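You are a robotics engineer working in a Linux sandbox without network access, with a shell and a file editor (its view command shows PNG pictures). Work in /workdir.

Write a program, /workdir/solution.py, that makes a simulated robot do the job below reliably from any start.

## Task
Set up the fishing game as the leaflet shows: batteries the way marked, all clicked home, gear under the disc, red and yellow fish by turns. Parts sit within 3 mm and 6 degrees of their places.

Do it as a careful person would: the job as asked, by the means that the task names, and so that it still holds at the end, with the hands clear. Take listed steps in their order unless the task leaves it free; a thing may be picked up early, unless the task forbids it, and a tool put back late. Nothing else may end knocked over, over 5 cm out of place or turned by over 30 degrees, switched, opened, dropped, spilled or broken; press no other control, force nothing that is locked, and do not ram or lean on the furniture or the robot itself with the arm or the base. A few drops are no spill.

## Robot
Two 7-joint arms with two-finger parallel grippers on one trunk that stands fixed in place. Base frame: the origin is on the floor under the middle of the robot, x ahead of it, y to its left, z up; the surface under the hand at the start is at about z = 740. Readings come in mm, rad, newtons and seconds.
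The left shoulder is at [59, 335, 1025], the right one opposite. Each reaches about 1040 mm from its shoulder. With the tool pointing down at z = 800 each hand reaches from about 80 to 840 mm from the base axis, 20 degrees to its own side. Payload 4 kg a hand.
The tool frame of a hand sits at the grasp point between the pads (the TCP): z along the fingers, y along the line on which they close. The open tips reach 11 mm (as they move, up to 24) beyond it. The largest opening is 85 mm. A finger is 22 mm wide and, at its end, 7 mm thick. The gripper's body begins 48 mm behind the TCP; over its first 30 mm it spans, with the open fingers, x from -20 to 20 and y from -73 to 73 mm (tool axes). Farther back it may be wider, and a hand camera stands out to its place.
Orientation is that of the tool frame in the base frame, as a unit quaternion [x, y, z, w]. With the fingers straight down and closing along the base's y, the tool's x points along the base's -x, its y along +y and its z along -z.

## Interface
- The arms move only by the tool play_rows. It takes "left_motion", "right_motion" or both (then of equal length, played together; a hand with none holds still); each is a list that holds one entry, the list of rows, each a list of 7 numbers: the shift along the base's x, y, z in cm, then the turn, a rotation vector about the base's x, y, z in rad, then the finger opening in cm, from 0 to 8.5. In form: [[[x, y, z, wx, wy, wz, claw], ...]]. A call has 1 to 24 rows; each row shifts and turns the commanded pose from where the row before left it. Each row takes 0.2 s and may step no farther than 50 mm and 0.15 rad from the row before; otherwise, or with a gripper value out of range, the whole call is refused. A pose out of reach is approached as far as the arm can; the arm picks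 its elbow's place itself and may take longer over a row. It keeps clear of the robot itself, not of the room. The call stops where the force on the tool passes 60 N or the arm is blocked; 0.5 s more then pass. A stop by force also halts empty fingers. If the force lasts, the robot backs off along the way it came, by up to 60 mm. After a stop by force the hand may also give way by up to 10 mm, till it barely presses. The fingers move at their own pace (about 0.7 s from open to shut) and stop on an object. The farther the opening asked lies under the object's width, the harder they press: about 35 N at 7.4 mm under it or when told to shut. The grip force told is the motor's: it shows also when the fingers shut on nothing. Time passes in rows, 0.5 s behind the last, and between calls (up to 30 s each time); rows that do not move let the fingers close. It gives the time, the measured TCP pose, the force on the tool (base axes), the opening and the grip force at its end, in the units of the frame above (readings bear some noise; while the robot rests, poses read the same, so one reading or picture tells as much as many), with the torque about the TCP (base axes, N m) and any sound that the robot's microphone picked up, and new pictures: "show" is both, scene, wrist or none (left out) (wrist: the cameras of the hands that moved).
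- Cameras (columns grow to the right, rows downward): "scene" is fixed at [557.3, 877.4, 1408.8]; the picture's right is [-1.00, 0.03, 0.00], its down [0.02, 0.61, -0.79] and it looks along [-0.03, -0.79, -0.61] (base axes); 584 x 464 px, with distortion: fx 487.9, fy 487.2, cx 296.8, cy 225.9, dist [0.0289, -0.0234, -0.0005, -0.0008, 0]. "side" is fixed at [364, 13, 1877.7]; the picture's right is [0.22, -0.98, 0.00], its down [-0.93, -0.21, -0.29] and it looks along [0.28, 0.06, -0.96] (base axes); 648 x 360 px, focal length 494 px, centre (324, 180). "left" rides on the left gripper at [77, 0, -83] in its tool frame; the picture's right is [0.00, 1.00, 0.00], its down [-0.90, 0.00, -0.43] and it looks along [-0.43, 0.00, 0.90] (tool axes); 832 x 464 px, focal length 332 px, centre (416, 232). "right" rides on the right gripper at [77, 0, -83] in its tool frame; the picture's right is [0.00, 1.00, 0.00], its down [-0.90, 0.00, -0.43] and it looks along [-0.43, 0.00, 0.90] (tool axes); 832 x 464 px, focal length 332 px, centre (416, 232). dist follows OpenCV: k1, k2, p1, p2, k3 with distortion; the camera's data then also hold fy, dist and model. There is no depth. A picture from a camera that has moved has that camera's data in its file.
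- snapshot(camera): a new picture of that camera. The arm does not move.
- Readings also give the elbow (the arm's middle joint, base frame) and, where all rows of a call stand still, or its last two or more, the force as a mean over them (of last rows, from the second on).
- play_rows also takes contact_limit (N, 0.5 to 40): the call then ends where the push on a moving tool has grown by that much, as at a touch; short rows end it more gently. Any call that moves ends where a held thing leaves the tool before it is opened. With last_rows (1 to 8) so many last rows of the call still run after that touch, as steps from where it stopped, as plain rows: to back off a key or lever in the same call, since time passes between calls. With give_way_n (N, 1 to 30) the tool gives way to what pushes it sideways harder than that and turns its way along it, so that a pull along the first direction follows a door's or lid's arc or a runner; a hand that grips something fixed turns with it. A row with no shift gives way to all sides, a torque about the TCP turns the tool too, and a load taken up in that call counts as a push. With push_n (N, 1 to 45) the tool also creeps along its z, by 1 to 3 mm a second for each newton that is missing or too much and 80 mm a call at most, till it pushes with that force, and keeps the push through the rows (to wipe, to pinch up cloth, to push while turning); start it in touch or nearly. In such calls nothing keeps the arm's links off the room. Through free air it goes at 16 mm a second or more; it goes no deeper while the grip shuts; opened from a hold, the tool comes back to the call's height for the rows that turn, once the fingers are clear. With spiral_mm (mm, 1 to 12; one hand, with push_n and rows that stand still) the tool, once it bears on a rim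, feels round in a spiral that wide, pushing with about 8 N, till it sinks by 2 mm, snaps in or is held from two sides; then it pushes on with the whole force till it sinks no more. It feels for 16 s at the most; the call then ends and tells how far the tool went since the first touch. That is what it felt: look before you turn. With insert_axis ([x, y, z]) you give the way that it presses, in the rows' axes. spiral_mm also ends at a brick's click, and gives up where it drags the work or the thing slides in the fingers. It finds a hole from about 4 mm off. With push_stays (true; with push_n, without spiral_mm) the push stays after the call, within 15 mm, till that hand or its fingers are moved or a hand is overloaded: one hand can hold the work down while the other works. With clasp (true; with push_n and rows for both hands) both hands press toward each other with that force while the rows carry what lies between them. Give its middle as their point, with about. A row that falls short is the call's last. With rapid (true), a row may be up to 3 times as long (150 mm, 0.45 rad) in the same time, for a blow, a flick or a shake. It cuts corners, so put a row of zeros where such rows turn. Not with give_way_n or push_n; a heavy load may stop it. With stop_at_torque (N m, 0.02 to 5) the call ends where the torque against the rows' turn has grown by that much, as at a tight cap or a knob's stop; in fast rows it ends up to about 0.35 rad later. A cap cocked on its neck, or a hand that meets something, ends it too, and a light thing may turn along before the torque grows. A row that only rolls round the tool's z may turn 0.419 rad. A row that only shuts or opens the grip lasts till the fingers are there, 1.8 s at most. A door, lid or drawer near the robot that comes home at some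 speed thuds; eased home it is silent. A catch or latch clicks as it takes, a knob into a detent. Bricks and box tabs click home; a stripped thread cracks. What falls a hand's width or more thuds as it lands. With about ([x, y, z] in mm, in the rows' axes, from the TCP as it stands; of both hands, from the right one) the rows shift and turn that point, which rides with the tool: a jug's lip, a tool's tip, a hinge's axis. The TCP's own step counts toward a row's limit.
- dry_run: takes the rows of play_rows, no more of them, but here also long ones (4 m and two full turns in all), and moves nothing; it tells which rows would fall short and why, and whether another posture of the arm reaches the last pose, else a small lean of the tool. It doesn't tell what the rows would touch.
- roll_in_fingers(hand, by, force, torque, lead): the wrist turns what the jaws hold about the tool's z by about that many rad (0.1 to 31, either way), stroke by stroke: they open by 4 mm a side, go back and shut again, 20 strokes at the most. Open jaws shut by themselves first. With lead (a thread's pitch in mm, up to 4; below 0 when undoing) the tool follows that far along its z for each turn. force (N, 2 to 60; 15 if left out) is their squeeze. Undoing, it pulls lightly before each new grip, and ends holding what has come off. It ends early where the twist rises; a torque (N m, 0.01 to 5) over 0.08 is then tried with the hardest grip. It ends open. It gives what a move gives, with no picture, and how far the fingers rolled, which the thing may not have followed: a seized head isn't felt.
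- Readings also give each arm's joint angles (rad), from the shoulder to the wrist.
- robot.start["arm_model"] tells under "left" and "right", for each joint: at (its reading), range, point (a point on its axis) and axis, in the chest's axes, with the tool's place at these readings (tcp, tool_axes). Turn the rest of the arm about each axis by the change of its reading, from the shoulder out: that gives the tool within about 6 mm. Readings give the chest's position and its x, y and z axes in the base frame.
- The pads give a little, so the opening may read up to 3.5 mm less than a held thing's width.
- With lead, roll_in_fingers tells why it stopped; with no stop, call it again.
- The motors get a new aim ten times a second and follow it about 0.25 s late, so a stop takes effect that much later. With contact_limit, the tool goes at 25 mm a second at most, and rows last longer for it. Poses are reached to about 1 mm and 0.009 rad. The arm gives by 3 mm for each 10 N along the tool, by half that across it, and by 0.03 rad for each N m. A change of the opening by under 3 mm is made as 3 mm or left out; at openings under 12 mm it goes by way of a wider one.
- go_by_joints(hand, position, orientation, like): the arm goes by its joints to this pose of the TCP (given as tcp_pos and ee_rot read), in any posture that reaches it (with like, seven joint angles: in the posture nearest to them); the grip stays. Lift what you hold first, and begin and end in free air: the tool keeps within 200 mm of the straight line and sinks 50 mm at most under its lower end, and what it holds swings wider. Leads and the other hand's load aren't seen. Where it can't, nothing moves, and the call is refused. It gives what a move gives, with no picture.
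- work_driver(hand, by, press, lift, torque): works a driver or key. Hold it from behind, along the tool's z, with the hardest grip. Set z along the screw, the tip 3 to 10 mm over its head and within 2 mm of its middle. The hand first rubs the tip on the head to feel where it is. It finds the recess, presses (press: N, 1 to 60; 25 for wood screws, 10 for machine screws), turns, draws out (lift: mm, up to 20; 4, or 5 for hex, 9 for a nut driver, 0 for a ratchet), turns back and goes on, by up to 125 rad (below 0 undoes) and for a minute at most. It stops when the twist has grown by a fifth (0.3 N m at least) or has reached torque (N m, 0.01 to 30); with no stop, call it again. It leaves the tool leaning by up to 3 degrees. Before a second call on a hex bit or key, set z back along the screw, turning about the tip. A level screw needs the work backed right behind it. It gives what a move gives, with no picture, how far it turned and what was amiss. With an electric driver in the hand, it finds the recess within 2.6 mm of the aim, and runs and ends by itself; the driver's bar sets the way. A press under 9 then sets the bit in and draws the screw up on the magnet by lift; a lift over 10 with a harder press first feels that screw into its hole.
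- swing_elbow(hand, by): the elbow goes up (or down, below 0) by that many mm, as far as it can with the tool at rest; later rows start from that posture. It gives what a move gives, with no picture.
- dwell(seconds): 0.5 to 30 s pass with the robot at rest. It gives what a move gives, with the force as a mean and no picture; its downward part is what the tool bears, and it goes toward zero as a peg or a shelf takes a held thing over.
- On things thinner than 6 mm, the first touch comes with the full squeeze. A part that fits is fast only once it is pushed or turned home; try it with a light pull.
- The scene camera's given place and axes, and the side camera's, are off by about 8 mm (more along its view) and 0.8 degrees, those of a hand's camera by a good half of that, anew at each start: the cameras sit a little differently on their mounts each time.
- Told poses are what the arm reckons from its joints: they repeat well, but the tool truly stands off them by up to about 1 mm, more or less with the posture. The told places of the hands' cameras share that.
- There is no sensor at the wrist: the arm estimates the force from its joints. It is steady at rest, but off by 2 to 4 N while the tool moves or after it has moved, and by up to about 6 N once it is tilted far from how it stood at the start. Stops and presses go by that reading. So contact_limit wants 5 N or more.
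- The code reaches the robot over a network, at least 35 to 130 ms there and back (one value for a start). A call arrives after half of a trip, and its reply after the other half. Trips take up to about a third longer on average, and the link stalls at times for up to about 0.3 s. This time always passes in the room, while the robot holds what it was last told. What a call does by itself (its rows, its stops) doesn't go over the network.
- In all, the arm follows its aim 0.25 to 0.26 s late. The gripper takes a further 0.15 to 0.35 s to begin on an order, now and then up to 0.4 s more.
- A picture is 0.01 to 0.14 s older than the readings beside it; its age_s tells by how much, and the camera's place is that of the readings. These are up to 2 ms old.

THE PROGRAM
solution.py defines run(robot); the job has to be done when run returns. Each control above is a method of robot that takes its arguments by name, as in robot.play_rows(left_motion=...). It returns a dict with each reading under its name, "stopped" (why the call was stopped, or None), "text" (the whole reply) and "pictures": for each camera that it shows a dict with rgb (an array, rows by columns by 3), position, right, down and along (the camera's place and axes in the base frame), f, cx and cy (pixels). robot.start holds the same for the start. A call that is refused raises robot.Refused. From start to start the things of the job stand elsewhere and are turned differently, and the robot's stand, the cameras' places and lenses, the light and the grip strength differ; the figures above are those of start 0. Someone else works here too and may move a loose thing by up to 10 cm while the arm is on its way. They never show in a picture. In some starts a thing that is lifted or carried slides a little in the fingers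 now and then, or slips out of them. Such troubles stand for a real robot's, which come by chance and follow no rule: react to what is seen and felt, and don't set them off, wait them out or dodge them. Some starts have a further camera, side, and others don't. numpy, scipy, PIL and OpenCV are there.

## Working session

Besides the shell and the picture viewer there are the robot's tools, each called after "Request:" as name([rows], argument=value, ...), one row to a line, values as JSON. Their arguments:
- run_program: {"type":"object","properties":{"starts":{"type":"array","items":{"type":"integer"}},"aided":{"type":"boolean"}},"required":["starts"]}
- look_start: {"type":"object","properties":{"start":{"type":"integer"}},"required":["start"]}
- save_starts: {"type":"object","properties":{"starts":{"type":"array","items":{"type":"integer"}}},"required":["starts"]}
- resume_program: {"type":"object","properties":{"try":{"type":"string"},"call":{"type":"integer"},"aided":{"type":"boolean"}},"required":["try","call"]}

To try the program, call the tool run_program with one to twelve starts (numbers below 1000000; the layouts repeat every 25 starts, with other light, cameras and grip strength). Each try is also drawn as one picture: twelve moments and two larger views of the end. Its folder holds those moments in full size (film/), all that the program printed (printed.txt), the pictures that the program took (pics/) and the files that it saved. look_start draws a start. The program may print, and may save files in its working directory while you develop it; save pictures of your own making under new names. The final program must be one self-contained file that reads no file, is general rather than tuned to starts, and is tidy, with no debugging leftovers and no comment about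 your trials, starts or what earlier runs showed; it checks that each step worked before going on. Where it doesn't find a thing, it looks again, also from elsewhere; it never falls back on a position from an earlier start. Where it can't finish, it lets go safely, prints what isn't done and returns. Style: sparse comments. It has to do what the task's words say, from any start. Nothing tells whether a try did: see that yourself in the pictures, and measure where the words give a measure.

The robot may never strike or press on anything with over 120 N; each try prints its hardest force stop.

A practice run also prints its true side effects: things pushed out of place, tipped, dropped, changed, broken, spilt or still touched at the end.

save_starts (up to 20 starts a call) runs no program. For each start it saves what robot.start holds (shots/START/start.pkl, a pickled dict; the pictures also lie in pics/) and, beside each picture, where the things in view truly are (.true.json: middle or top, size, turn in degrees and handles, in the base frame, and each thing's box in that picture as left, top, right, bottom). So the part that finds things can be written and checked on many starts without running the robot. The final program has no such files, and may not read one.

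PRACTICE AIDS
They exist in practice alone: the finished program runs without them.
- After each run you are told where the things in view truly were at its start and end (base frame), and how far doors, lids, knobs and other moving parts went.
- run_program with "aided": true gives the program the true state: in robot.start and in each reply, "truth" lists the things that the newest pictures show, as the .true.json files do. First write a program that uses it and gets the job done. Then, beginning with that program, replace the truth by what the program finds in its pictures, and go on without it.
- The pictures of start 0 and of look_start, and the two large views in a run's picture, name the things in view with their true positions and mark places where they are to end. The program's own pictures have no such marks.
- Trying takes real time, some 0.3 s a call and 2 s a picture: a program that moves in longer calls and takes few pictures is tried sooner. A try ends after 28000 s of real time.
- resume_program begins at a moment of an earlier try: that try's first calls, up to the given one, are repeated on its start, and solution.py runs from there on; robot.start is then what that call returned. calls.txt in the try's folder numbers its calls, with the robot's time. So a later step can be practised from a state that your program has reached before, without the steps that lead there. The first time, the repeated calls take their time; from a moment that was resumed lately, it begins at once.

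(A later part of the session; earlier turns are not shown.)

```bash
cd /workdir; ls; wc -l src/*; cat build.sh
```

```text
__pycache__
build.sh
dev
mont.py
pics
runs
shots
solution.py
src
start0
tmp
tools_layout.py
tools_montage.py
  129 src/10_geometry.py
  159 src/20_parts.py
  227 src/30_vision.py
  485 src/35_scene.py
  156 src/40_arm.py
  289 src/50_plan.py
  522 src/60_job.py
 1967 total
#!/bin/bash
cd /workdir
if [ "$1" != final ]; then cat src/*.py dev/debug.py > solution.py; echo "DROPS = dict(${1:-})" >> solution.py
else cat src/*.py | grep -v '# dbg$' > solution.py; fi
python3 -m py_compile solution.py && wc -l solution.py
```

```bash
cd /workdir; cat src/50_plan*
```

```text
# ---------------------------------------------------------------- planning

HOVER = 55
HANDY = np.array([520, 0, TABLE])
PITCHES = (0, 10, -10, 20, -20, 30, -30, 40, -40, 45, 50, 55, 60)


@dataclass(eq=False)
class Seat:
    """Where a part goes. It enters from depth above; free is the cost of any other turn about its z."""
    kind: Kind
    carrier: Thing
    place: np.ndarray
    depth: float = 0
    free: float = 0
    clicks: bool = False
    release: float = 0
    proud: float = 0
    part: Thing = None
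    home: bool = False

    @property
    def pose(self):
        return self.carrier.pose @ self.place if self.carrier else self.place

    @property
    def play(self):
        """By how much a part may stop short and yet not stand on a rim."""
        return {ROD: 16, RED_FISH: 6, YELLOW_FISH: 6}.get(self.kind, 3.5) if self.carrier else 8

    def goals(self, holds):
        """The costs of the ways to let go of a part, and their poses for each of its poses in the hand."""
        costs, spins = np.zeros(360 // self.kind.period), np.tile(range(0, 360, self.kind.period), (len(holds), 1))
        level = 90 - heading(holds[:, None, 1])
        if abs(self.place[2, 2]) < 0.5:
            costs, spins = (np.zeros(2), level + heading(self.place[2]) + (0, 180)) if self.kind.round else (costs, spins)
        elif self.free < np.inf:
            costs, spins = np.r_[costs, [self.free] * 18], np.c_[spins, level + range(0, 360, 20)]
        turns = turn(spins.reshape(-1, 1) * Z).reshape(*spins.shape, 3, 3)
        return costs, shifted(self.pose, self.release * Z) @ frame(axes=turns)


@dataclass
class Plan:
    cost: float = np.inf
    arm: Arm = None
    thing: Thing = None
    hold: np.ndarray = None
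    width: float = 0
    seat: Seat = None
    goal: np.ndarray = None


def cheapest(plans):
    return min(plans, key=lambda plan: plan.cost, default=Plan())


def fits_hand(kind, hold, width):
    x, y, z = apply(hold, kind.skin[::3]).T
    squeezed = (abs(x) < 11.5) & (z < tip_reach(width) - 3) & (abs(y) > width / 2 + 1.5)
    return not (squeezed | (abs(x) < 26) & (z < -44) | (z < -72)).any()


@lru_cache(50)
def grasps(kind, *up):
    """For each grip of a part whose direction up is given: costs, the part's poses in the hand, and the width."""
    up, angles, found = unit(np.array(up)), np.arange(0, 360, 15), []
    if abs(up[2]) < 0.97:
        angles = heading(up) + np.r_[angles, -10, -5, 5, 10, 170, 175, 185, 190] + 90
    for point, directions, width, depth, cost in kind.grips:
        costs, holds = [], []
        for across in directions or [np.r_[polar(1, angle), 0] for angle in angles]:
            roll, rise = abs(across @ up), unit(up - across * (across @ up))
            for pitch in PITCHES if roll < 0.55 else ():
                along = turn(across * pitch) @ -rise
                axes = np.column_stack([np.cross(across, along), across, along])
                tool = frame(point - axes @ (np.clip(-pitch / 6, -4, 4), 0, tip_reach(width) - depth), axes)
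                lowest = ((apply(tool, fingers(width)[0]) - point) @ rise).min()
                hold = inverse(shifted(tool, -rise * (lowest + depth)))
                if fits_hand(kind, hold, width):
                    costs.append(cost + 5 * roll + abs(pitch) / 40 + (pitch / 40) ** 2)
                    holds.append(hold)
        if holds:
            found.append((np.array(costs), np.array(holds), width))
    return found


def top_of(kind, pose):
    skin = apply(pose, kind.skin)
    middle = skin[:, :2].mean(0)
    return np.r_[middle, skin[norm(skin[:, :2] - middle) < 8, 2].max()]


class Planner:
    def __init__(self, scene, arms):
        self.scene, self.arms = scene, arms
        self.failed, self.daring = [], 0

    def has_room(self, arm, tools):
        other, = set(self.arms) - {arm}
        wrist = tools[..., :2, 3] - HAND * tools[..., :2, 2]
        return ((norm(other.home[:2, 3] - tools[..., :2, 3]) > 270) & (norm(other.home[:2, 3] - wrist) > 200)
                & ((wrist[..., 0] > 170) | (arm.side * wrist[..., 1] > 200)))

    def reaching(self, arm, tools, opening, limit):
        """What the poses cost the arm, the things on the table aside."""
        slack, hull = 4 * bool(self.scene.held or self.daring), hand_hull(opening)
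        costs = np.where(self.has_room(arm, tools) & (tools[..., 2, 2] < -0.35), 0, np.inf)
        costs[costs == 0] = arm.strain(tools[costs == 0], limit)
        fair = tools[costs < np.inf]
        y, z = ((fair[:, 1:3, :3] @ hull.T).min(2) + fair[:, 1:3, 3]).T
        extra = np.where((z < TABLE - 1 - self.daring) | (y < np.minimum(-660, fair[:, 1, 3] - 80) - slack), np.inf, 0)
        for other, pose in self.failed:
            extra += 3 * (other is arm) * (norm(pose[:2, 3] - fair[:, :2, 3]) < 15) * (turn_between(pose, fair) < 25)
        costs[costs < np.inf] += extra
        return costs

    def crowding(self, arm, tool, opening, relief, load=np.zeros((0, 3))):
        """What it costs to come down between the things to a pose and to leave it upward."""
        tip_room, wrist_room = (0, 4) if self.scene.held or self.daring else (2, 8)
        tips, wrist = apply(tool, np.vstack(fingers(opening))), apply(tool, WRIST)
        if (relief.overlap(tips, tip_room) > 1 - tip_room / 2 + self.daring
                or relief.overlap(wrist, wrist_room) > 4 - wrist_room):
            return np.inf
        cost = sum(price for points, margin, price in
                   ((tips, 5, 1), (tips, 10, 0.2), (wrist, 14, 1.5), (wrist, 20, 0.5), (wrist, 30, 0.2))
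                   if relief.overlap(points, margin) > 0)
        rise = max(relief.overlap(np.vstack([tips, wrist, apply(tool, load)]), 20) + 10, HOVER)
        return cost + 0.5 * min(arm.strain(shifted(tool, rise * Z)), 4 if self.scene.held or self.daring else np.inf)

    def gape(self, width):
        return min(round(width + (7 if self.daring else 13)), 85)

    def picks(self, thing, limit):
        """Arm, costs, poses in the hand and width of the ways to have hold of the thing."""
        if thing is self.scene.held:
            yield thing.carrier, np.zeros(1), thing.place[None], thing.carrier.width
            return
        for (costs, holds, width), arm in product(grasps(thing.kind, *thing.pose[2, :3].round(3)), self.arms):
            tools = thing.pose @ inverse(holds)
            way = norm(tools[:, :2, 3] - arm.pose[:2, 3]) + 2 * turn_between(tools, arm.pose)
            costs = costs + np.minimum(way / 100, 0.4) + way / 5000 + self.reaching(arm, tools, self.gape(width), limit)
            if costs.min() < np.inf:
                yield arm, costs[costs < np.inf], holds[costs < np.inf], width

    def placings(self, arm, thing, holds, width, seat, limit):
        """Costs and poses of the ways to let go at the seat, for each pose in the hand."""
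        costs, goals = seat.goals(holds)
        tools = goals @ inverse(holds)[:, None]
        costs = costs + turn_between(goals, thing.pose) / 900 + (angle_between(tools[..., :3, 2], -Z) / 50) ** 4
        if seat.kind is DISC and seat.carrier:
            costs += 2 * np.maximum(-tools[..., :3, 0] @ seat.carrier.pose[:3, 0], 0)
        return costs + self.reaching(arm, tools, round(width + 4), limit), goals

    def transfer(self, thing, seats, relief):
        """The cheapest way to take the thing to one of the seats, which come with a cost."""
        held, best = thing is self.scene.held, Plan()
        limit = 1 if held else 0.92 if thing in self.scene.things else 0.82
        for arm, costs, holds, width in self.picks(thing, limit):
            @lru_cache(None)
            def taking(hold):
                return 0 if held else self.crowding(arm, thing.pose @ inverse(holds[hold]), self.gape(width), relief,
                                                    apply(holds[hold], thing.kind.hull))
            for extra, seat in sorted(seats, key=first):
                if extra + costs.min() >= best.cost:
                    break
                bounds, goals = self.placings(arm, thing, holds, width, seat, limit)
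                bounds += extra + costs[:, None]
                for hold, goal in zip(*np.unravel_index(np.argsort(bounds, None), bounds.shape)):
                    if bounds[hold, goal] >= best.cost:
                        break
                    if bounds[hold, goal] + taking(hold) < best.cost:
                        cost = bounds[hold, goal] + taking(hold) + self.crowding(
                            arm, goals[hold, goal] @ inverse(holds[hold]), round(width + 4), relief,
                            apply(holds[hold], thing.kind.hull))
                        best = cheapest([best, Plan(cost, arm, thing, holds[hold], width, seat, goals[hold, goal])])
        return best

    def touching(self, top, yaw, relief, way=0 * X):
        """Arm and pose for shut fingers, best lengthwise along yaw, that touch a point and go some way."""
        options = list(product(range(0, 360, 15), PITCHES))
        tools = np.array([pointing_down(top, yaw + aside) @ frame(axes=turn(Y * pitch))
                          @ frame((8.2 * np.sign(pitch), 0, -tip_reach(0))) for aside, pitch in options])
        shifts, best = spaced(0 * X, way, 30) + Z, (np.inf, None, None)
        for arm in self.arms:
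            costs = np.array([abs(pitch) / 20 + abs(wrap(aside, 180)) / 90 for aside, pitch in options])
            costs += 0.5 * (norm(arm.pose[:3, 3] - top) > 200) + turn_between(tools, arm.pose) / 100
            costs += sum(self.reaching(arm, shifted(tools, shift), 0, 0.92) for shift in shifts)
            for cost, tool in sorted(zip(costs, tools), key=first):
                for shift in shifts:
                    if cost < best[0]:
                        cost += self.crowding(arm, shifted(tool, shift), 0, relief)
                best = min(best, (cost, arm, tool), key=first)
        return best[1:]

    def dragging(self, thing):
        """Arm, pose and way for shut fingers that draw a part, by its top or from behind, to a better place."""
        kind, axis, relief = thing.kind, thing.pose[:3, 2], self.scene.relief(thing)
        skin, ways = apply(thing.pose, kind.skin), []
        for angle in heading(axis if abs(axis[2]) < 0.5 else thing.pose[:, 0]) + np.arange(0, 360, 30):
            for length in range(12, 157, 12):
                way = np.r_[polar(length, angle), 0]
                if relief.sunk(skin + way) > relief.sunk(skin) or not on_table(thing.middle + 1.5 * way):
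                    break
                if length in (24, 60, 108, 156):
                    there = shifted(thing.pose, way)
                    cost = self.transfer(Thing(kind, there), [(0, Seat(kind, None, there))], relief).cost
                    crowding = np.mean([relief.sunk(skin + way, room) for room in (14, 30)])
                    remote = norm(thing.middle + way - HANDY) / 50
                    ways.append((min(cost, 12) + 3 * crowding + remote + length / 100, way))
        for _, way in sorted(ways, key=first):
            roll = (way - axis * (axis @ way)) * (kind.round and kind is not ROD and abs(axis[2]) < 0.5)
            arm = None
            if norm(roll) < 25:
                top, rise = top_of(kind, thing.pose) - roll / 4, -1.5
                arm, tool = self.touching(top, heading(way), relief, way)
            if not arm and norm(roll) > 0.8 * norm(way):
                behind, rise = unit(way) * (6 + np.ptp(skin[:, 2])), 6
                foot = np.r_[(skin.mean(0) - behind)[:2], skin[:, 2].min() + 1]
                way = way + behind / 2
                arm, tool = self.touching(foot, heading(way), relief, way)
            if arm:
                return arm, tool, way + rise * Z
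        raise Trouble(f"no hand can get at the {kind.name}")

    def spots(self, thing, rest, relief):
        """A few seats on the bare table, with their costs, within easy reach and well away from other things."""
        places = box(380, 720, -400, 400, TABLE, TABLE, 15)
        room = int(thing.kind.radius) + 12
        costs = (np.where(relief.heights(places, room) > TABLE, np.inf, 0)
                 + (relief.heights(places, room + 24) > TABLE) + 2 * (relief.heights(places, 120) > TABLE + 90)
                 + norm(places - HANDY) / 300 + norm(places - thing.middle) / 1000)
        yaws = [0] if thing.kind.round and abs(rest[2, 2]) > 0.9 else range(0, 360, 45)
        seats = []
        while len(seats) < max(3 * len(yaws), 4) and costs.min() < np.inf:
            place = places[costs.argmin()]
            seats += [(costs.min(), Seat(thing.kind, None, thing.kind.resting(turn(Z * yaw) @ rest, place, TABLE)))
                      for yaw in yaws]
            costs[norm(places - place) < 130] = np.inf
        return seats

    def choose(self, things, seat):
        """A plan that takes one of the things to the seat, or first to a better spot on the table."""
        reliefs = {thing: self.scene.relief(thing) for thing in things}
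        best = cheapest(self.transfer(thing, [(0, seat)], reliefs[thing]) for thing in things)
        for thing, relief in reliefs.items():
            onward = [(0, seat)]
            for rank, rest in enumerate(thing.kind.rests):
                if best.cost > 6 + 8 * rank:
                    spots = [(cost + 3 + min(self.transfer(Thing(thing.kind, spot.pose), onward, relief).cost,
                                             25 + 10 * rank), spot) for cost, spot in self.spots(thing, rest, relief)]
                    spots.sort(key=first)
                    onward += spots[:3]
                    best = cheapest([best, self.transfer(thing, spots, relief)])
        return best

    def clearing(self, thing):
        """A plan that takes a loose neighbour of the thing away from it."""
        near = [other for other in self.scene.things if other.kind.grips and not other.carrier
                and 0 < norm((other.middle - thing.middle)[:2]) < thing.kind.radius + other.kind.radius + 25]
        plans = []
        for other in near:
            relief = self.scene.relief(other)
            spots = self.spots(other, turn(other.kind.righting(other.pose[:3, :3])) @ other.pose[:3, :3], relief)
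            plans.append(self.transfer(other, [(cost + norm(other.middle - thing.middle) / 10, spot) for cost, spot in spots
                                               if norm(spot.pose[:3, 3] - thing.middle) > 170], relief))
        return cheapest(plans)

    def next_move(self, things, seat, most_daring):
        """A plan for one of the things or for a neighbour, with less room round the hand if need be."""
        for daring in range(most_daring + 1):
            self.daring = daring
            plan = self.choose(things, seat)
            plan = plan if plan.arm else self.clearing(things[0])
            if plan.arm:
                break
        return plan

    def routes(self, start, end, radius):
        """Turning points for a carried part, best first: its way should be short, low and over the bare table."""
        relief, corners = self.scene.relief(), np.vstack([(start + end) / 2, box(380, 700, -480, 480, 0, 0, 40)])
        along, costs = np.linspace(0, 1, 25)[:, None, None], 0
        for tip in (start, end):
            points = (corners + along * (tip - corners)).reshape(-1, 3)
            heights = relief.heights(points, int(radius) + 35) - TABLE
            near = relief.heights(points, int(radius) + 65) > TABLE + 5
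            costs += norm((tip - corners)[:, :2]) * (1 + heights / 40 + (heights > 5) + near).reshape(25, -1).mean(0)
        return corners[np.argsort(costs)]
```

```bash
cd /workdir; cat src/60_job*
```

```text
# ---------------------------------------------------------------- the job

OFFSETS = [0 * X, 0 * X] + [sign * way for way in (1.3 * X, 1.3 * Y, 3.5 * X, 3 * Y, 6.5 * X) for sign in (1, -1)]


def close_to(a, b, distance, angle):
    return norm(a[:3, 3] - b[:3, 3]) < distance and turn_between(a, b) < angle


class Job:
    def __init__(self, robot):
        self.arms = [Arm(robot, "left"), Arm(robot, "right")]
        self.scene = Scene()
        self.planner = Planner(self.scene, self.arms)
        self.arm, self.seats, self.troubles = self.arms[1], [], 0
        self.view = self.first_hold = self.lost = None
        self.known = []

    # ---- moving and looking

    def go(self, *poses, look=False, **options):
        if look:
            options.update(rest=2, show="wrist")
        if not self.arm.move(*poses, **options):
            self.check_hold()
            self.planner.failed.append((self.arm, poses[-1]))
            raise Trouble(f"the {self.arm.name} arm stopped short")
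        self.check_hold()
        if look:
            self.view = View(*self.arm.picture())
            if self.scene.held:
                self.see_held()
            self.scene.notice(self.view)

    def check_hold(self):
        if self.scene.held and self.arm.width < self.arm.opening + 2:
            self.lost, self.scene.held = self.scene.held, None
            self.lost.attach(None)
            self.scene.things.remove(self.lost)
            raise Trouble(f"the {self.lost.kind.name} has slipped out of the fingers")

    def way_to(self, goal):
        """Poses that lead to the goal, with a part in the hand by way of a detour if that is the safer."""
        arm, held = self.arm, self.scene.held
        if held and norm(goal[:2, 3] - arm.aim[:2, 3]) > 80:
            start, end = (apply(pose @ held.place, held.kind.middle) for pose in (arm.aim, goal))
            radius = norm((apply(held.pose, held.kind.hull) - held.middle)[:, :2]).max()
            for corner in self.planner.routes(start, end, radius)[:15]:
                out, back = norm((corner - start)[:2]), norm((end - corner)[:2])
                poses = arm.path([goal], 29 * norm((end - start)[:2]) / (out + back))
                aside = (corner - (back * start + out * end) / (out + back)) * (1, 1, 0)
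                parts = np.interp(np.linspace(0, out + back, len(poses) + 1), (0, out, out + back), (0, 1, 0))
                poses = [shifted(pose, part * aside) for pose, part in zip(poses, parts[1:])]
                if all(self.planner.has_room(arm, pose) and arm.strain(arm.eased(pose), 1.1) < np.inf for pose in poses):
                    return poses
        return arm.path([goal], 29)

    def travel(self, goal, look=True):
        """Goes to the goal, or to a pose above it, over all that is near the way or may be moved there."""
        arm, relief = self.arm, self.scene.relief()
        movable = Relief([thing for thing in self.scene.things
                          if thing.kind.grips and not thing.carrier and thing.middle[2] < TABLE + 40])
        body = np.vstack([WRIST[::2], *fingers(round(arm.opening))])
        if self.scene.held:
            body = np.vstack([body, apply(self.scene.held.place, self.scene.held.kind.hull)])
        poses = [arm.aim] + self.way_to(goal)
        for _ in range(2):
            overlaps = [max(relief.overlap(apply(pose, body), 30), movable.overlap(apply(pose, body), 100))
                        for pose in poses]
            needs = np.array(poses)[:, 2, 3] + np.maximum(np.add(overlaps, 18), 0)
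            tops = np.minimum(np.maximum.accumulate(needs), np.maximum.accumulate(needs[::-1])[::-1])
            poses = [arm.eased(shifted(pose, (top - pose[2, 3]) * Z))
                     for pose, top in zip(poses, maximum_filter1d(tops, 5))]
        self.go(*self.column(arm.aim, poses[0][2, 3]), *poses, look=look)
        arm.raise_elbow()

    def column(self, foot, top):
        """Poses straight up from the foot to the height top."""
        return [self.arm.eased(shifted(foot, rise * Z)) for rise in spaced(0, top - foot[2, 3], 35)]

    def come_down(self, goal):
        poses = self.column(goal, self.arm.aim[2, 3])[::-1]
        self.go(*poses[:-1] or poses, rest=2)
        self.go(poses[-1], step=10, look=True, contact_limit=12)

    def over(self, goal):
        """Whether the hand is in the column over the goal."""
        return close_to(self.arm.eased(shifted(goal, (self.arm.aim[2, 3] - goal[2, 3]) * Z)), self.arm.aim, 8, 12)

    def mend_posture(self):
        arm, here = self.arm, self.arm.aim
        for x, y, z in ((400, 360, 1060), (340, 380, 1080), (440, 480, 1020)):
            if arm.flipped:
                free = pointing_down((x, y * arm.side, z), 90 * arm.side)
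                with suppress(Trouble):
                    self.travel(free, look=False)
                with suppress(Trouble):
                    if arm.pose[2, 3] > TABLE + 200:
                        arm.unwind(free)
                        self.travel(arm.eased(pointing_down(here[:3, 3], 90 * arm.side)), look=False)

    def use(self, arm):
        if arm is not self.arm:
            self.travel(self.arm.home, look=False)
            self.arm = arm

    def look_at(self, place, yaw, height=200):
        """A look at a place on the table; the yaw counts from the shoulder's bearing."""
        if not self.scene.held:
            self.use(min(self.arms, key=lambda arm: norm(place - arm.shoulder[:2]) - 130 * (arm is self.arm)))
        away = place - self.arm.shoulder[:2]
        place = self.arm.shoulder[:2] + unit(away) * np.clip(norm(away), 330, 760)
        place[1] = np.clip(place[1], -480 if self.arm.side < 0 else -220, 480 if self.arm.side > 0 else 220)
        self.travel(self.arm.eased(pointing_down((*place, TABLE + height), heading(away) + self.arm.side * yaw)))

    def look_around(self, place):
        for yaw in (180, 70, 290):
            self.look_at(place[:2], yaw, 160)
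            yield self.view

    def searching(self, kind):
        """Looks near the hand, then all over the table, at last closely and from several sides."""
        here = self.arm.pose[:2, 3]
        spots = sorted((np.array((x, y)) for x in (420, 720) for y in (-430, -140, 140, 430)),
                       key=lambda spot: norm(spot - here))
        if kind is BASE:
            yield self.look_at(self.scene.base.middle[:2], 180, 250)
        for place, yaw in [(here, 180), (here, 70), (here, 290)] + [(spot, 180) for spot in spots]:
            yield self.look_at(place, yaw, 250)
        for place in spots:
            yield self.seek(kind, place) if kind.grips else self.look_at(place, 70, 250)

    def find(self, kind):
        for _ in chain([None], self.searching(kind)):
            if self.scene.loose(kind):
                return self.scene.loose(kind)
        raise Missing(f"no {kind.name} is to be seen")

    def seek(self, kind, place):
        self.scene.hunt(kind, place, list(self.look_around(place)), self.known)

    def risk(self, thing):
        """Notes the part that has to be looked for if the next step fails."""
        self.lost, self.known = thing, [other for other in self.scene.things if other is not thing]

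    # ---- first looks

    def snap(self, pose):
        self.go(pose, rest=2, show="wrist")
        return self.arm.picture()

    def calibrate_arm(self, shots):
        arm = self.arm
        for x, y in ((580, 230), (520, 60), (620, -60), (450, 200)):
            shots.append(self.snap(arm.eased(pointing_down((x, y * arm.side, 1020), -90 * arm.side))))
            view = View(*shots[-1])
            match, base = rough_base(view, BASE, view.clear)
            if match < 0.55:
                continue
            for yaw in (-90 * arm.side, 90 * arm.side):
                away = apply(base, BASE.middle)[:2] - polar(10, yaw) - arm.shoulder[:2]
                place = arm.shoulder[:2] + unit(away) * min(norm(away), 660)
                shots.append(self.snap(pointing_down((*place, 935), yaw)))
            views = [View(*shot) for shot in shots[-3:]]
            match, base = max((rough_base(view, BASE, view.clear) for view in views), key=first)
            calibrate(arm.camera, views, base)
            if arm.camera.calibrated:
                return
        raise Missing("the base is not to be seen")

    def survey(self):
        shots = [arm.picture() for arm in self.arms]
        for shot in shots:
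            View(*shot)
        for self.arm in self.arms:
            self.mend_posture()
            shots.append(self.snap(pointing_down((580, 360 * self.arm.side, 1020), 90 * self.arm.side)))
        self.go(self.arm.home)
        for self.arm in self.arms:
            self.calibrate_arm(shots)
            if self.arm is self.arms[0]:
                self.go(self.arm.home)
        views = [View(*shot) for shot in shots]
        self.scene.things += find_leaflet(views)
        for view in views:
            self.scene.notice(view)

    def read_mark(self, y):
        """The heading, on the base, of the red plus end of the battery that is drawn in a bay."""
        base = self.scene.base
        for yaw in (None, 180, 90, 270):
            self.find(BASE)
            if yaw:
                self.look_at(apply(base.pose, (132, y, 0))[:2], yaw, 170)
                self.find(BASE)
            ends = [apply(base.pose, box(x - 4, x + 4, y - 5, y + 5, 20, 20, 1)) for x in (140, 124)]
            outer, inner = ((sample(base.view.tones, np.round(base.view.project(end))) & RED > 0).mean() for end in ends)
            if abs(outer - inner) > 0.3:
                return 0 if outer > inner else 180
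        raise Missing("the marks in the battery bays cannot be read")

    # ---- taking

    def see_held(self):
        """Measures how the part lies between the fingers, or how it has slid since it was taken."""
        thing, view = self.scene.held, self.view
        axes, clear = view.tool[:3, :3], self.scene.clear_for(view, thing)
        sights = [(view, thing.kind.pieces, clear, 1)]
        if self.first_hold:
            thing.place = slid(thing.kind, *self.first_hold, view)
        else:
            thing.refit(sights, (3, 0.3, 0.2, 0.3, 0.3, 0.5), (10, 4, 2), axes)
            if thing.kind.marks is not None:
                thing.spin(view, clear)
                thing.refit(sights, (1, 0.3, 0.1, 0.1, 0.1, 3), (3, 2), axes)
            self.first_hold = thing.place, view
        del view.depth[thing]

    def approach(self, seat):
        """Brings a hand over a part for the seat, till a close look bears the plan out."""
        thing = None
        for _ in range(12):
            self.mend_posture()
            self.find(BASE)
            things = self.find(seat.kind)
            things = [stray for stray in self.scene.in_the_way(BASE, self.scene.base.pose) if stray in things] or things
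            plan = self.planner.next_move([thing] if thing in things else things, seat, min(self.troubles // 2, 2))
            if not plan.arm:
                self.risk(things[0])
                self.drag(things[0])
                continue
            thing = plan.thing
            hover = shifted(thing.pose @ inverse(plan.hold), HOVER * Z)
            self.use(plan.arm)
            self.arm.opening = self.planner.gape(plan.width)
            if not self.over(hover):
                self.travel(hover)
            elif abs(self.arm.aim[2, 3] - hover[2, 3]) > 15:
                self.come_down(hover)
            elif thing.view is self.view:
                return plan
            else:
                self.planner.failed.append((self.arm, hover))
        raise Trouble(f"no hand can take the {seat.kind.name}")

    def touch(self, arm, tool, thing, force, rise=0):
        """Brings the shut fingers down on a part that stands up to rise above the pose; gives how high they end."""
        self.use(arm)
        arm.opening, planned = 0, thing.pose
        if not self.over(tool):
            self.travel(shifted(tool, HOVER * Z))
            tool = shifted(tool, thing.middle - apply(planned, thing.kind.middle))
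            if thing not in self.scene.things or not self.over(tool):
                raise Trouble(f"the {thing.kind.name} has moved")
        self.go(*self.column(shifted(tool, (rise + 7) * Z), arm.aim[2, 3])[::-1], step=12, rest=3)
        arm.move(shifted(tool, -(6 + 0.7 * force) * Z), step=min(force / 5, 2.5), contact_limit=force)
        return arm.pose[2, 3] - tool[2, 3]

    def drag(self, thing):
        if thing.view is not self.view or not thing.sights:
            self.look_at(thing.middle[:2], 180, 160)
        arm, tool, way = self.planner.dragging(thing)
        self.touch(arm, tool, thing, 5)
        arm.move(shifted(arm.aim, way * Z), shifted(arm.aim, way), step=5, rest=2, contact_limit=20)
        self.go(shifted(arm.aim, 15 * Z), step=5)
        thing.pose, thing.sights = shifted(thing.pose, (arm.pose - tool)[:3, 3] * (1, 1, 0)), []
        arm.opening = 50
        self.travel(arm.eased(shifted(arm.aim, HOVER * Z)))

    def take(self, plan):
        arm, thing = self.arm, plan.thing
        tool = thing.pose @ inverse(plan.hold)
        self.go(shifted(tool, (arm.aim[2, 3] - tool[2, 3]) * Z), shifted(tool, 35 * Z), step=20, rest=2)
        self.risk(thing)
        touched = not arm.move(tool, step=5, rest=2, contact_limit=8, show="wrist")
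        view = View(*arm.picture())
        if touched and arm.pose[2, 3] > tool[2, 3] + 2.5:
            self.planner.failed.append((arm, tool))
            raise Trouble(f"the fingers met something above the {thing.kind.name}")
        if view.edges(thing.kind.pieces, thing.pose, self.scene.clear_for(view, thing), 10)[3] < 0.25:
            raise Trouble(f"the {thing.kind.name} is not between the fingers")
        if touched:
            self.go(shifted(arm.aim, 1.5 * Z))
        arm.set_fingers(plan.width - 9)
        if abs(arm.width - plan.width) > 3:
            self.planner.failed.append((arm, tool))
            arm.set_fingers(self.planner.gape(plan.width))
            raise Trouble(f"the fingers did not close on the {thing.kind.name}")
        thing.attach(arm)
        thing.place[1, 3] = plan.hold[1, 3]
        self.scene.held, arm.clicked = thing, False
        self.first_hold = self.lost = None
        self.go(arm.aim, look=True)
        self.go(shifted(arm.aim, 36 * Z), step=9)

    # ---- putting

    def line_up(self, plan):
        """Brings the held part over its seat; gives the plan as the last close look has it."""
        seat, thing, arm = plan.seat, plan.thing, self.arm
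        for _ in range(8):
            if seat.carrier:
                self.find(BASE)
            plan = self.planner.transfer(thing, [(0, seat)], self.scene.relief())
            if not plan.arm or self.scene.in_the_way(thing.kind, plan.goal):
                break
            hover = shifted(plan.goal @ inverse(thing.place), (seat.depth + 14) * Z)
            if not self.over(hover):
                self.travel(hover)
            elif abs(arm.aim[2, 3] - hover[2, 3]) > 8:
                self.come_down(hover)
            elif not seat.carrier or seat.carrier.view is self.view:
                return plan
            else:
                self.planner.failed.append((arm, hover))
        raise Trouble(f"the {seat.kind.name} cannot be lined up as it is held")

    def put(self, plan):
        """Lowers the part into its seat and lets go; where it stands on a rim, tries again beside."""
        arm, seat, thing = self.arm, plan.seat, plan.thing
        for offset in OFFSETS if seat.carrier else OFFSETS[:1]:
            plan = self.line_up(plan)
            tool = plan.goal @ inverse(thing.place)
            tool = shifted(tool, turn(Z * heading(tool[:3, 0])) @ offset)
            entry = shifted(tool, (seat.depth + 4) * Z)
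            self.go(shifted(tool, (arm.aim[2, 3] - tool[2, 3]) * Z), entry, step=8, rest=2)
            arm.aim = arm.pose
            arm.move(entry, entry, shifted(tool, (0 if seat.release else -4) * Z), step=2.5, rest=1, contact_limit=7)
            self.check_hold()
            short = arm.pose[2, 3] - tool[2, 3]
            self.short = short  # dbg
            if short < seat.play:
                break
            self.go(shifted(tool, (seat.depth + 14) * Z), step=8, look=True)
        else:
            self.planner.failed.append((arm, tool))
            raise Trouble(f"the {seat.kind.name} does not go in")
        if seat.carrier and seat.carrier.kind is DISC:
            self.true_up(seat.carrier)
        self.let_go()
        if seat.carrier:
            self.enter(seat, thing)
        self.go(shifted(arm.aim, 15 * Z), step=5)
        self.go(shifted(tool, HOVER * Z), step=15, look=True)

    def true_up(self, disc):
        """Turns the disc back to its place by the fish that the hand holds in it."""
        for _ in range(3):
            if abs(heading(disc.place[:, 0])) > 1.2:
                back = np.clip(-heading(disc.place[:, 0]), -4, 4)
                self.go(turned_about(self.arm.aim, back * Z, disc.middle), step=1.5, look=True)

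    def enter(self, seat, thing):
        """Notes a part as being in its seat."""
        spin = heading((inverse(seat.pose) @ thing.pose)[:, 0])
        thing.attach(seat.carrier)
        thing.place = shifted(seat.place, seat.proud * Z) @ flat(0, 0, 0, wrap(spin, thing.kind.period) * thing.kind.round)
        self.scene.seated.append(thing)
        seat.part = thing

    def let_go(self):
        self.scene.held.attach(None)
        self.scene.held = None
        self.arm.set_fingers(self.arm.width + (4 if self.arm.width > 13 else 10))

    def in_place(self, seat, lead=1):
        """Whether the part is in its seat; looks from other sides till the views that say so have this lead."""
        part, expected, votes = seat.part, seat.part.place, 0
        self.off = []  # dbg
        for _ in chain([self.view], self.look_around(part.middle)):
            self.find(BASE)
            found = self.scene.follow(self.view, part)
            off = norm(apply(part.place, part.kind.middle) - apply(expected, part.kind.middle))
            part.place = expected
            self.off += [found, round(float(off), 1)]  # dbg
            if found is not None:
                votes += 1 if found and off < (3.5 if part.kind.radius < 40 else 7) else -1
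            if votes >= lead:
                break
        return votes >= 0

    def press(self, seat, force):
        """Presses the part with shut fingers; tells whether it went down to its place."""
        relief = self.scene.relief(seat.part)
        arm, tool = self.planner.touching(top_of(seat.kind, seat.pose), heading(seat.carrier.pose[:, 0]), relief)
        if not arm:
            raise Trouble(f"no hand can press the {seat.kind.name}")
        arm.clicked = False
        down = self.touch(arm, tool, seat.part, force, seat.proud) < 2.5
        self.short = arm.pose[2, 3] - tool[2, 3]  # dbg
        self.go(shifted(arm.aim, 20 * Z), step=10)
        if down:
            seat.part.place[2, 3] = seat.place[2, 3]
        arm.opening = 40
        self.go(shifted(arm.aim, (HOVER - 20) * Z), look=True)
        return down

    def click_home(self, seat):
        return self.press(seat, 22) and self.arm.clicked or self.press(seat, 32)

    # ---- troubles

    def set_down(self):
        """Puts what the hand holds on the table or, failing that, on whatever is under it."""
        arm, thing, relief = self.arm, self.scene.held, self.scene.relief()
        spots = [(cost + 5 * rank, spot) for rank, rest in enumerate(thing.kind.rests)
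                 for cost, spot in self.planner.spots(thing, rest, relief)]
        plan = self.planner.transfer(thing, spots, relief)
        with suppress(Trouble):
            if plan.arm:
                self.put(plan)
        if self.scene.held:
            arm.move(shifted(arm.aim, (TABLE - arm.aim[2, 3]) * Z), step=4, contact_limit=7)
            self.let_go()
            self.risk(thing)

    def recover(self, seat):
        """Frees the hand, and looks for a part that is not where it was thought to be."""
        if self.scene.held:
            self.set_down()
        self.travel(self.arm.eased(shifted(self.arm.aim, max(TABLE + 170 - self.arm.aim[2, 3], 0) * Z)), look=False)
        self.arm.opening = 70
        self.mend_posture()
        lost, self.lost = self.lost, None
        for thing in self.scene.things:
            thing.sights = []
        self.travel(self.arm.aim)
        if not lost:
            return
        over_seat = self.scene.loose(BASE) and norm((lost.middle - apply(seat.pose, seat.kind.middle))[:2]) < 15
        if over_seat and lost.kind not in (GEAR, DISC):
            self.scene.things = [thing for thing in self.scene.things if thing in self.known] + [lost]
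            self.enter(seat, lost)
            lost.fallen = True
        else:
            self.seek(lost.kind, lost.middle)

    def unseat(self, seat):
        """Gives up a part that does not sit as it should, and finds out how it lies."""
        part, seat.part, seat.home = seat.part, None, False
        self.scene.seated.remove(part)
        self.scene.things = [thing for thing in self.scene.things if thing is not part]
        print(f"The {part.kind.name} does not sit in its place.")
        self.seek(part.kind, part.middle)

    # ---- the steps

    def fill(self, seat):
        if not seat.part:
            plan = self.approach(seat)
            self.take(plan)
            self.put(plan)
            seat.home = bool(seat.part) and seat.clicks and self.arm.clicked
        if seat.part and not seat.home:
            seat.home = self.in_place(seat, 2 if self.troubles else 1) and (not seat.clicks or self.click_home(seat))
            seat.part.fallen = False
            if not seat.home:
                self.unseat(seat)
        return seat.home

    def fit_part(self, seat):
        upset, self.troubles = False, 0
        for _ in range(16):
            try:
                if upset:
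                    self.recover(seat)
                    upset = False
                if self.fill(seat):
                    return
            except Trouble as trouble:
                upset, self.troubles = True, self.troubles + 1
                print(f"Trying again: {trouble}.")
        raise Missing(f"the {seat.kind.name} could not be fitted")

    def lay_out(self):
        """The leaflet's steps, in its order."""
        base = self.scene.base
        for y, release in ((15, 9.3), (-15, 14)):
            place = flat(132, y, 32.8, self.read_mark(y)) @ frame((-0.7, 0, 0), ON_SIDE)
            self.seats.append(Seat(BATTERY, base, place, 8, clicks=True, release=release, proud=9))
        self.seats += [Seat(COVER, base, flat(132, 0, 28), 18, np.inf, clicks=True),
                       Seat(GEAR, base, flat(58, 0, 20), 11, np.inf),
                       Seat(DISC, base, flat(0, 0, 23), 42, np.inf),
                       Seat(CAP, base, flat(0, 0, 64), 9, clicks=True),
                       *[Seat(RED_FISH, None, flat(*at, 12), 15, 0.8) for at in POCKETS[::2]],
                       *[Seat(YELLOW_FISH, None, flat(*at, 12), 15, 0.8) for at in POCKETS[1::2]],
                       *[Seat(ROD, base, flat(*at, 20), 30, 0.8) for at in SOCKETS]]

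    def assemble(self):
        self.survey()
        self.lay_out()
        for _ in range(3):
            for seat in self.seats:
                if not seat.carrier:
                    seat.carrier, = [thing for thing in self.scene.seated if thing.kind is DISC]
                self.fit_part(seat)
            for yaw in (90, 270):
                self.look_at(self.scene.base.middle[:2], yaw, 190)
                for seat in self.seats:
                    if seat.kind in (RED_FISH, YELLOW_FISH, ROD) and seat.part and not self.in_place(seat):
                        self.unseat(seat)
            if all(seat.home for seat in self.seats):
                return
        raise Missing("some parts do not stay in their places")

    def stand_clear(self):
        for _ in range(3):
            with suppress(Trouble, Missing):
                if self.scene.held:
                    self.set_down()
                self.travel(self.arm.home, look=False)
                return


def run(robot):
    job = Job(robot)
    try:
        job.assemble()
    except (Missing, Trouble) as problem:
        left = ", ".join(seat.kind.name for seat in job.seats if not seat.home) if job.seats else "all parts"
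        print(f"Stopped: {problem}. Not fitted: {left}.")
    job.stand_clear()
```

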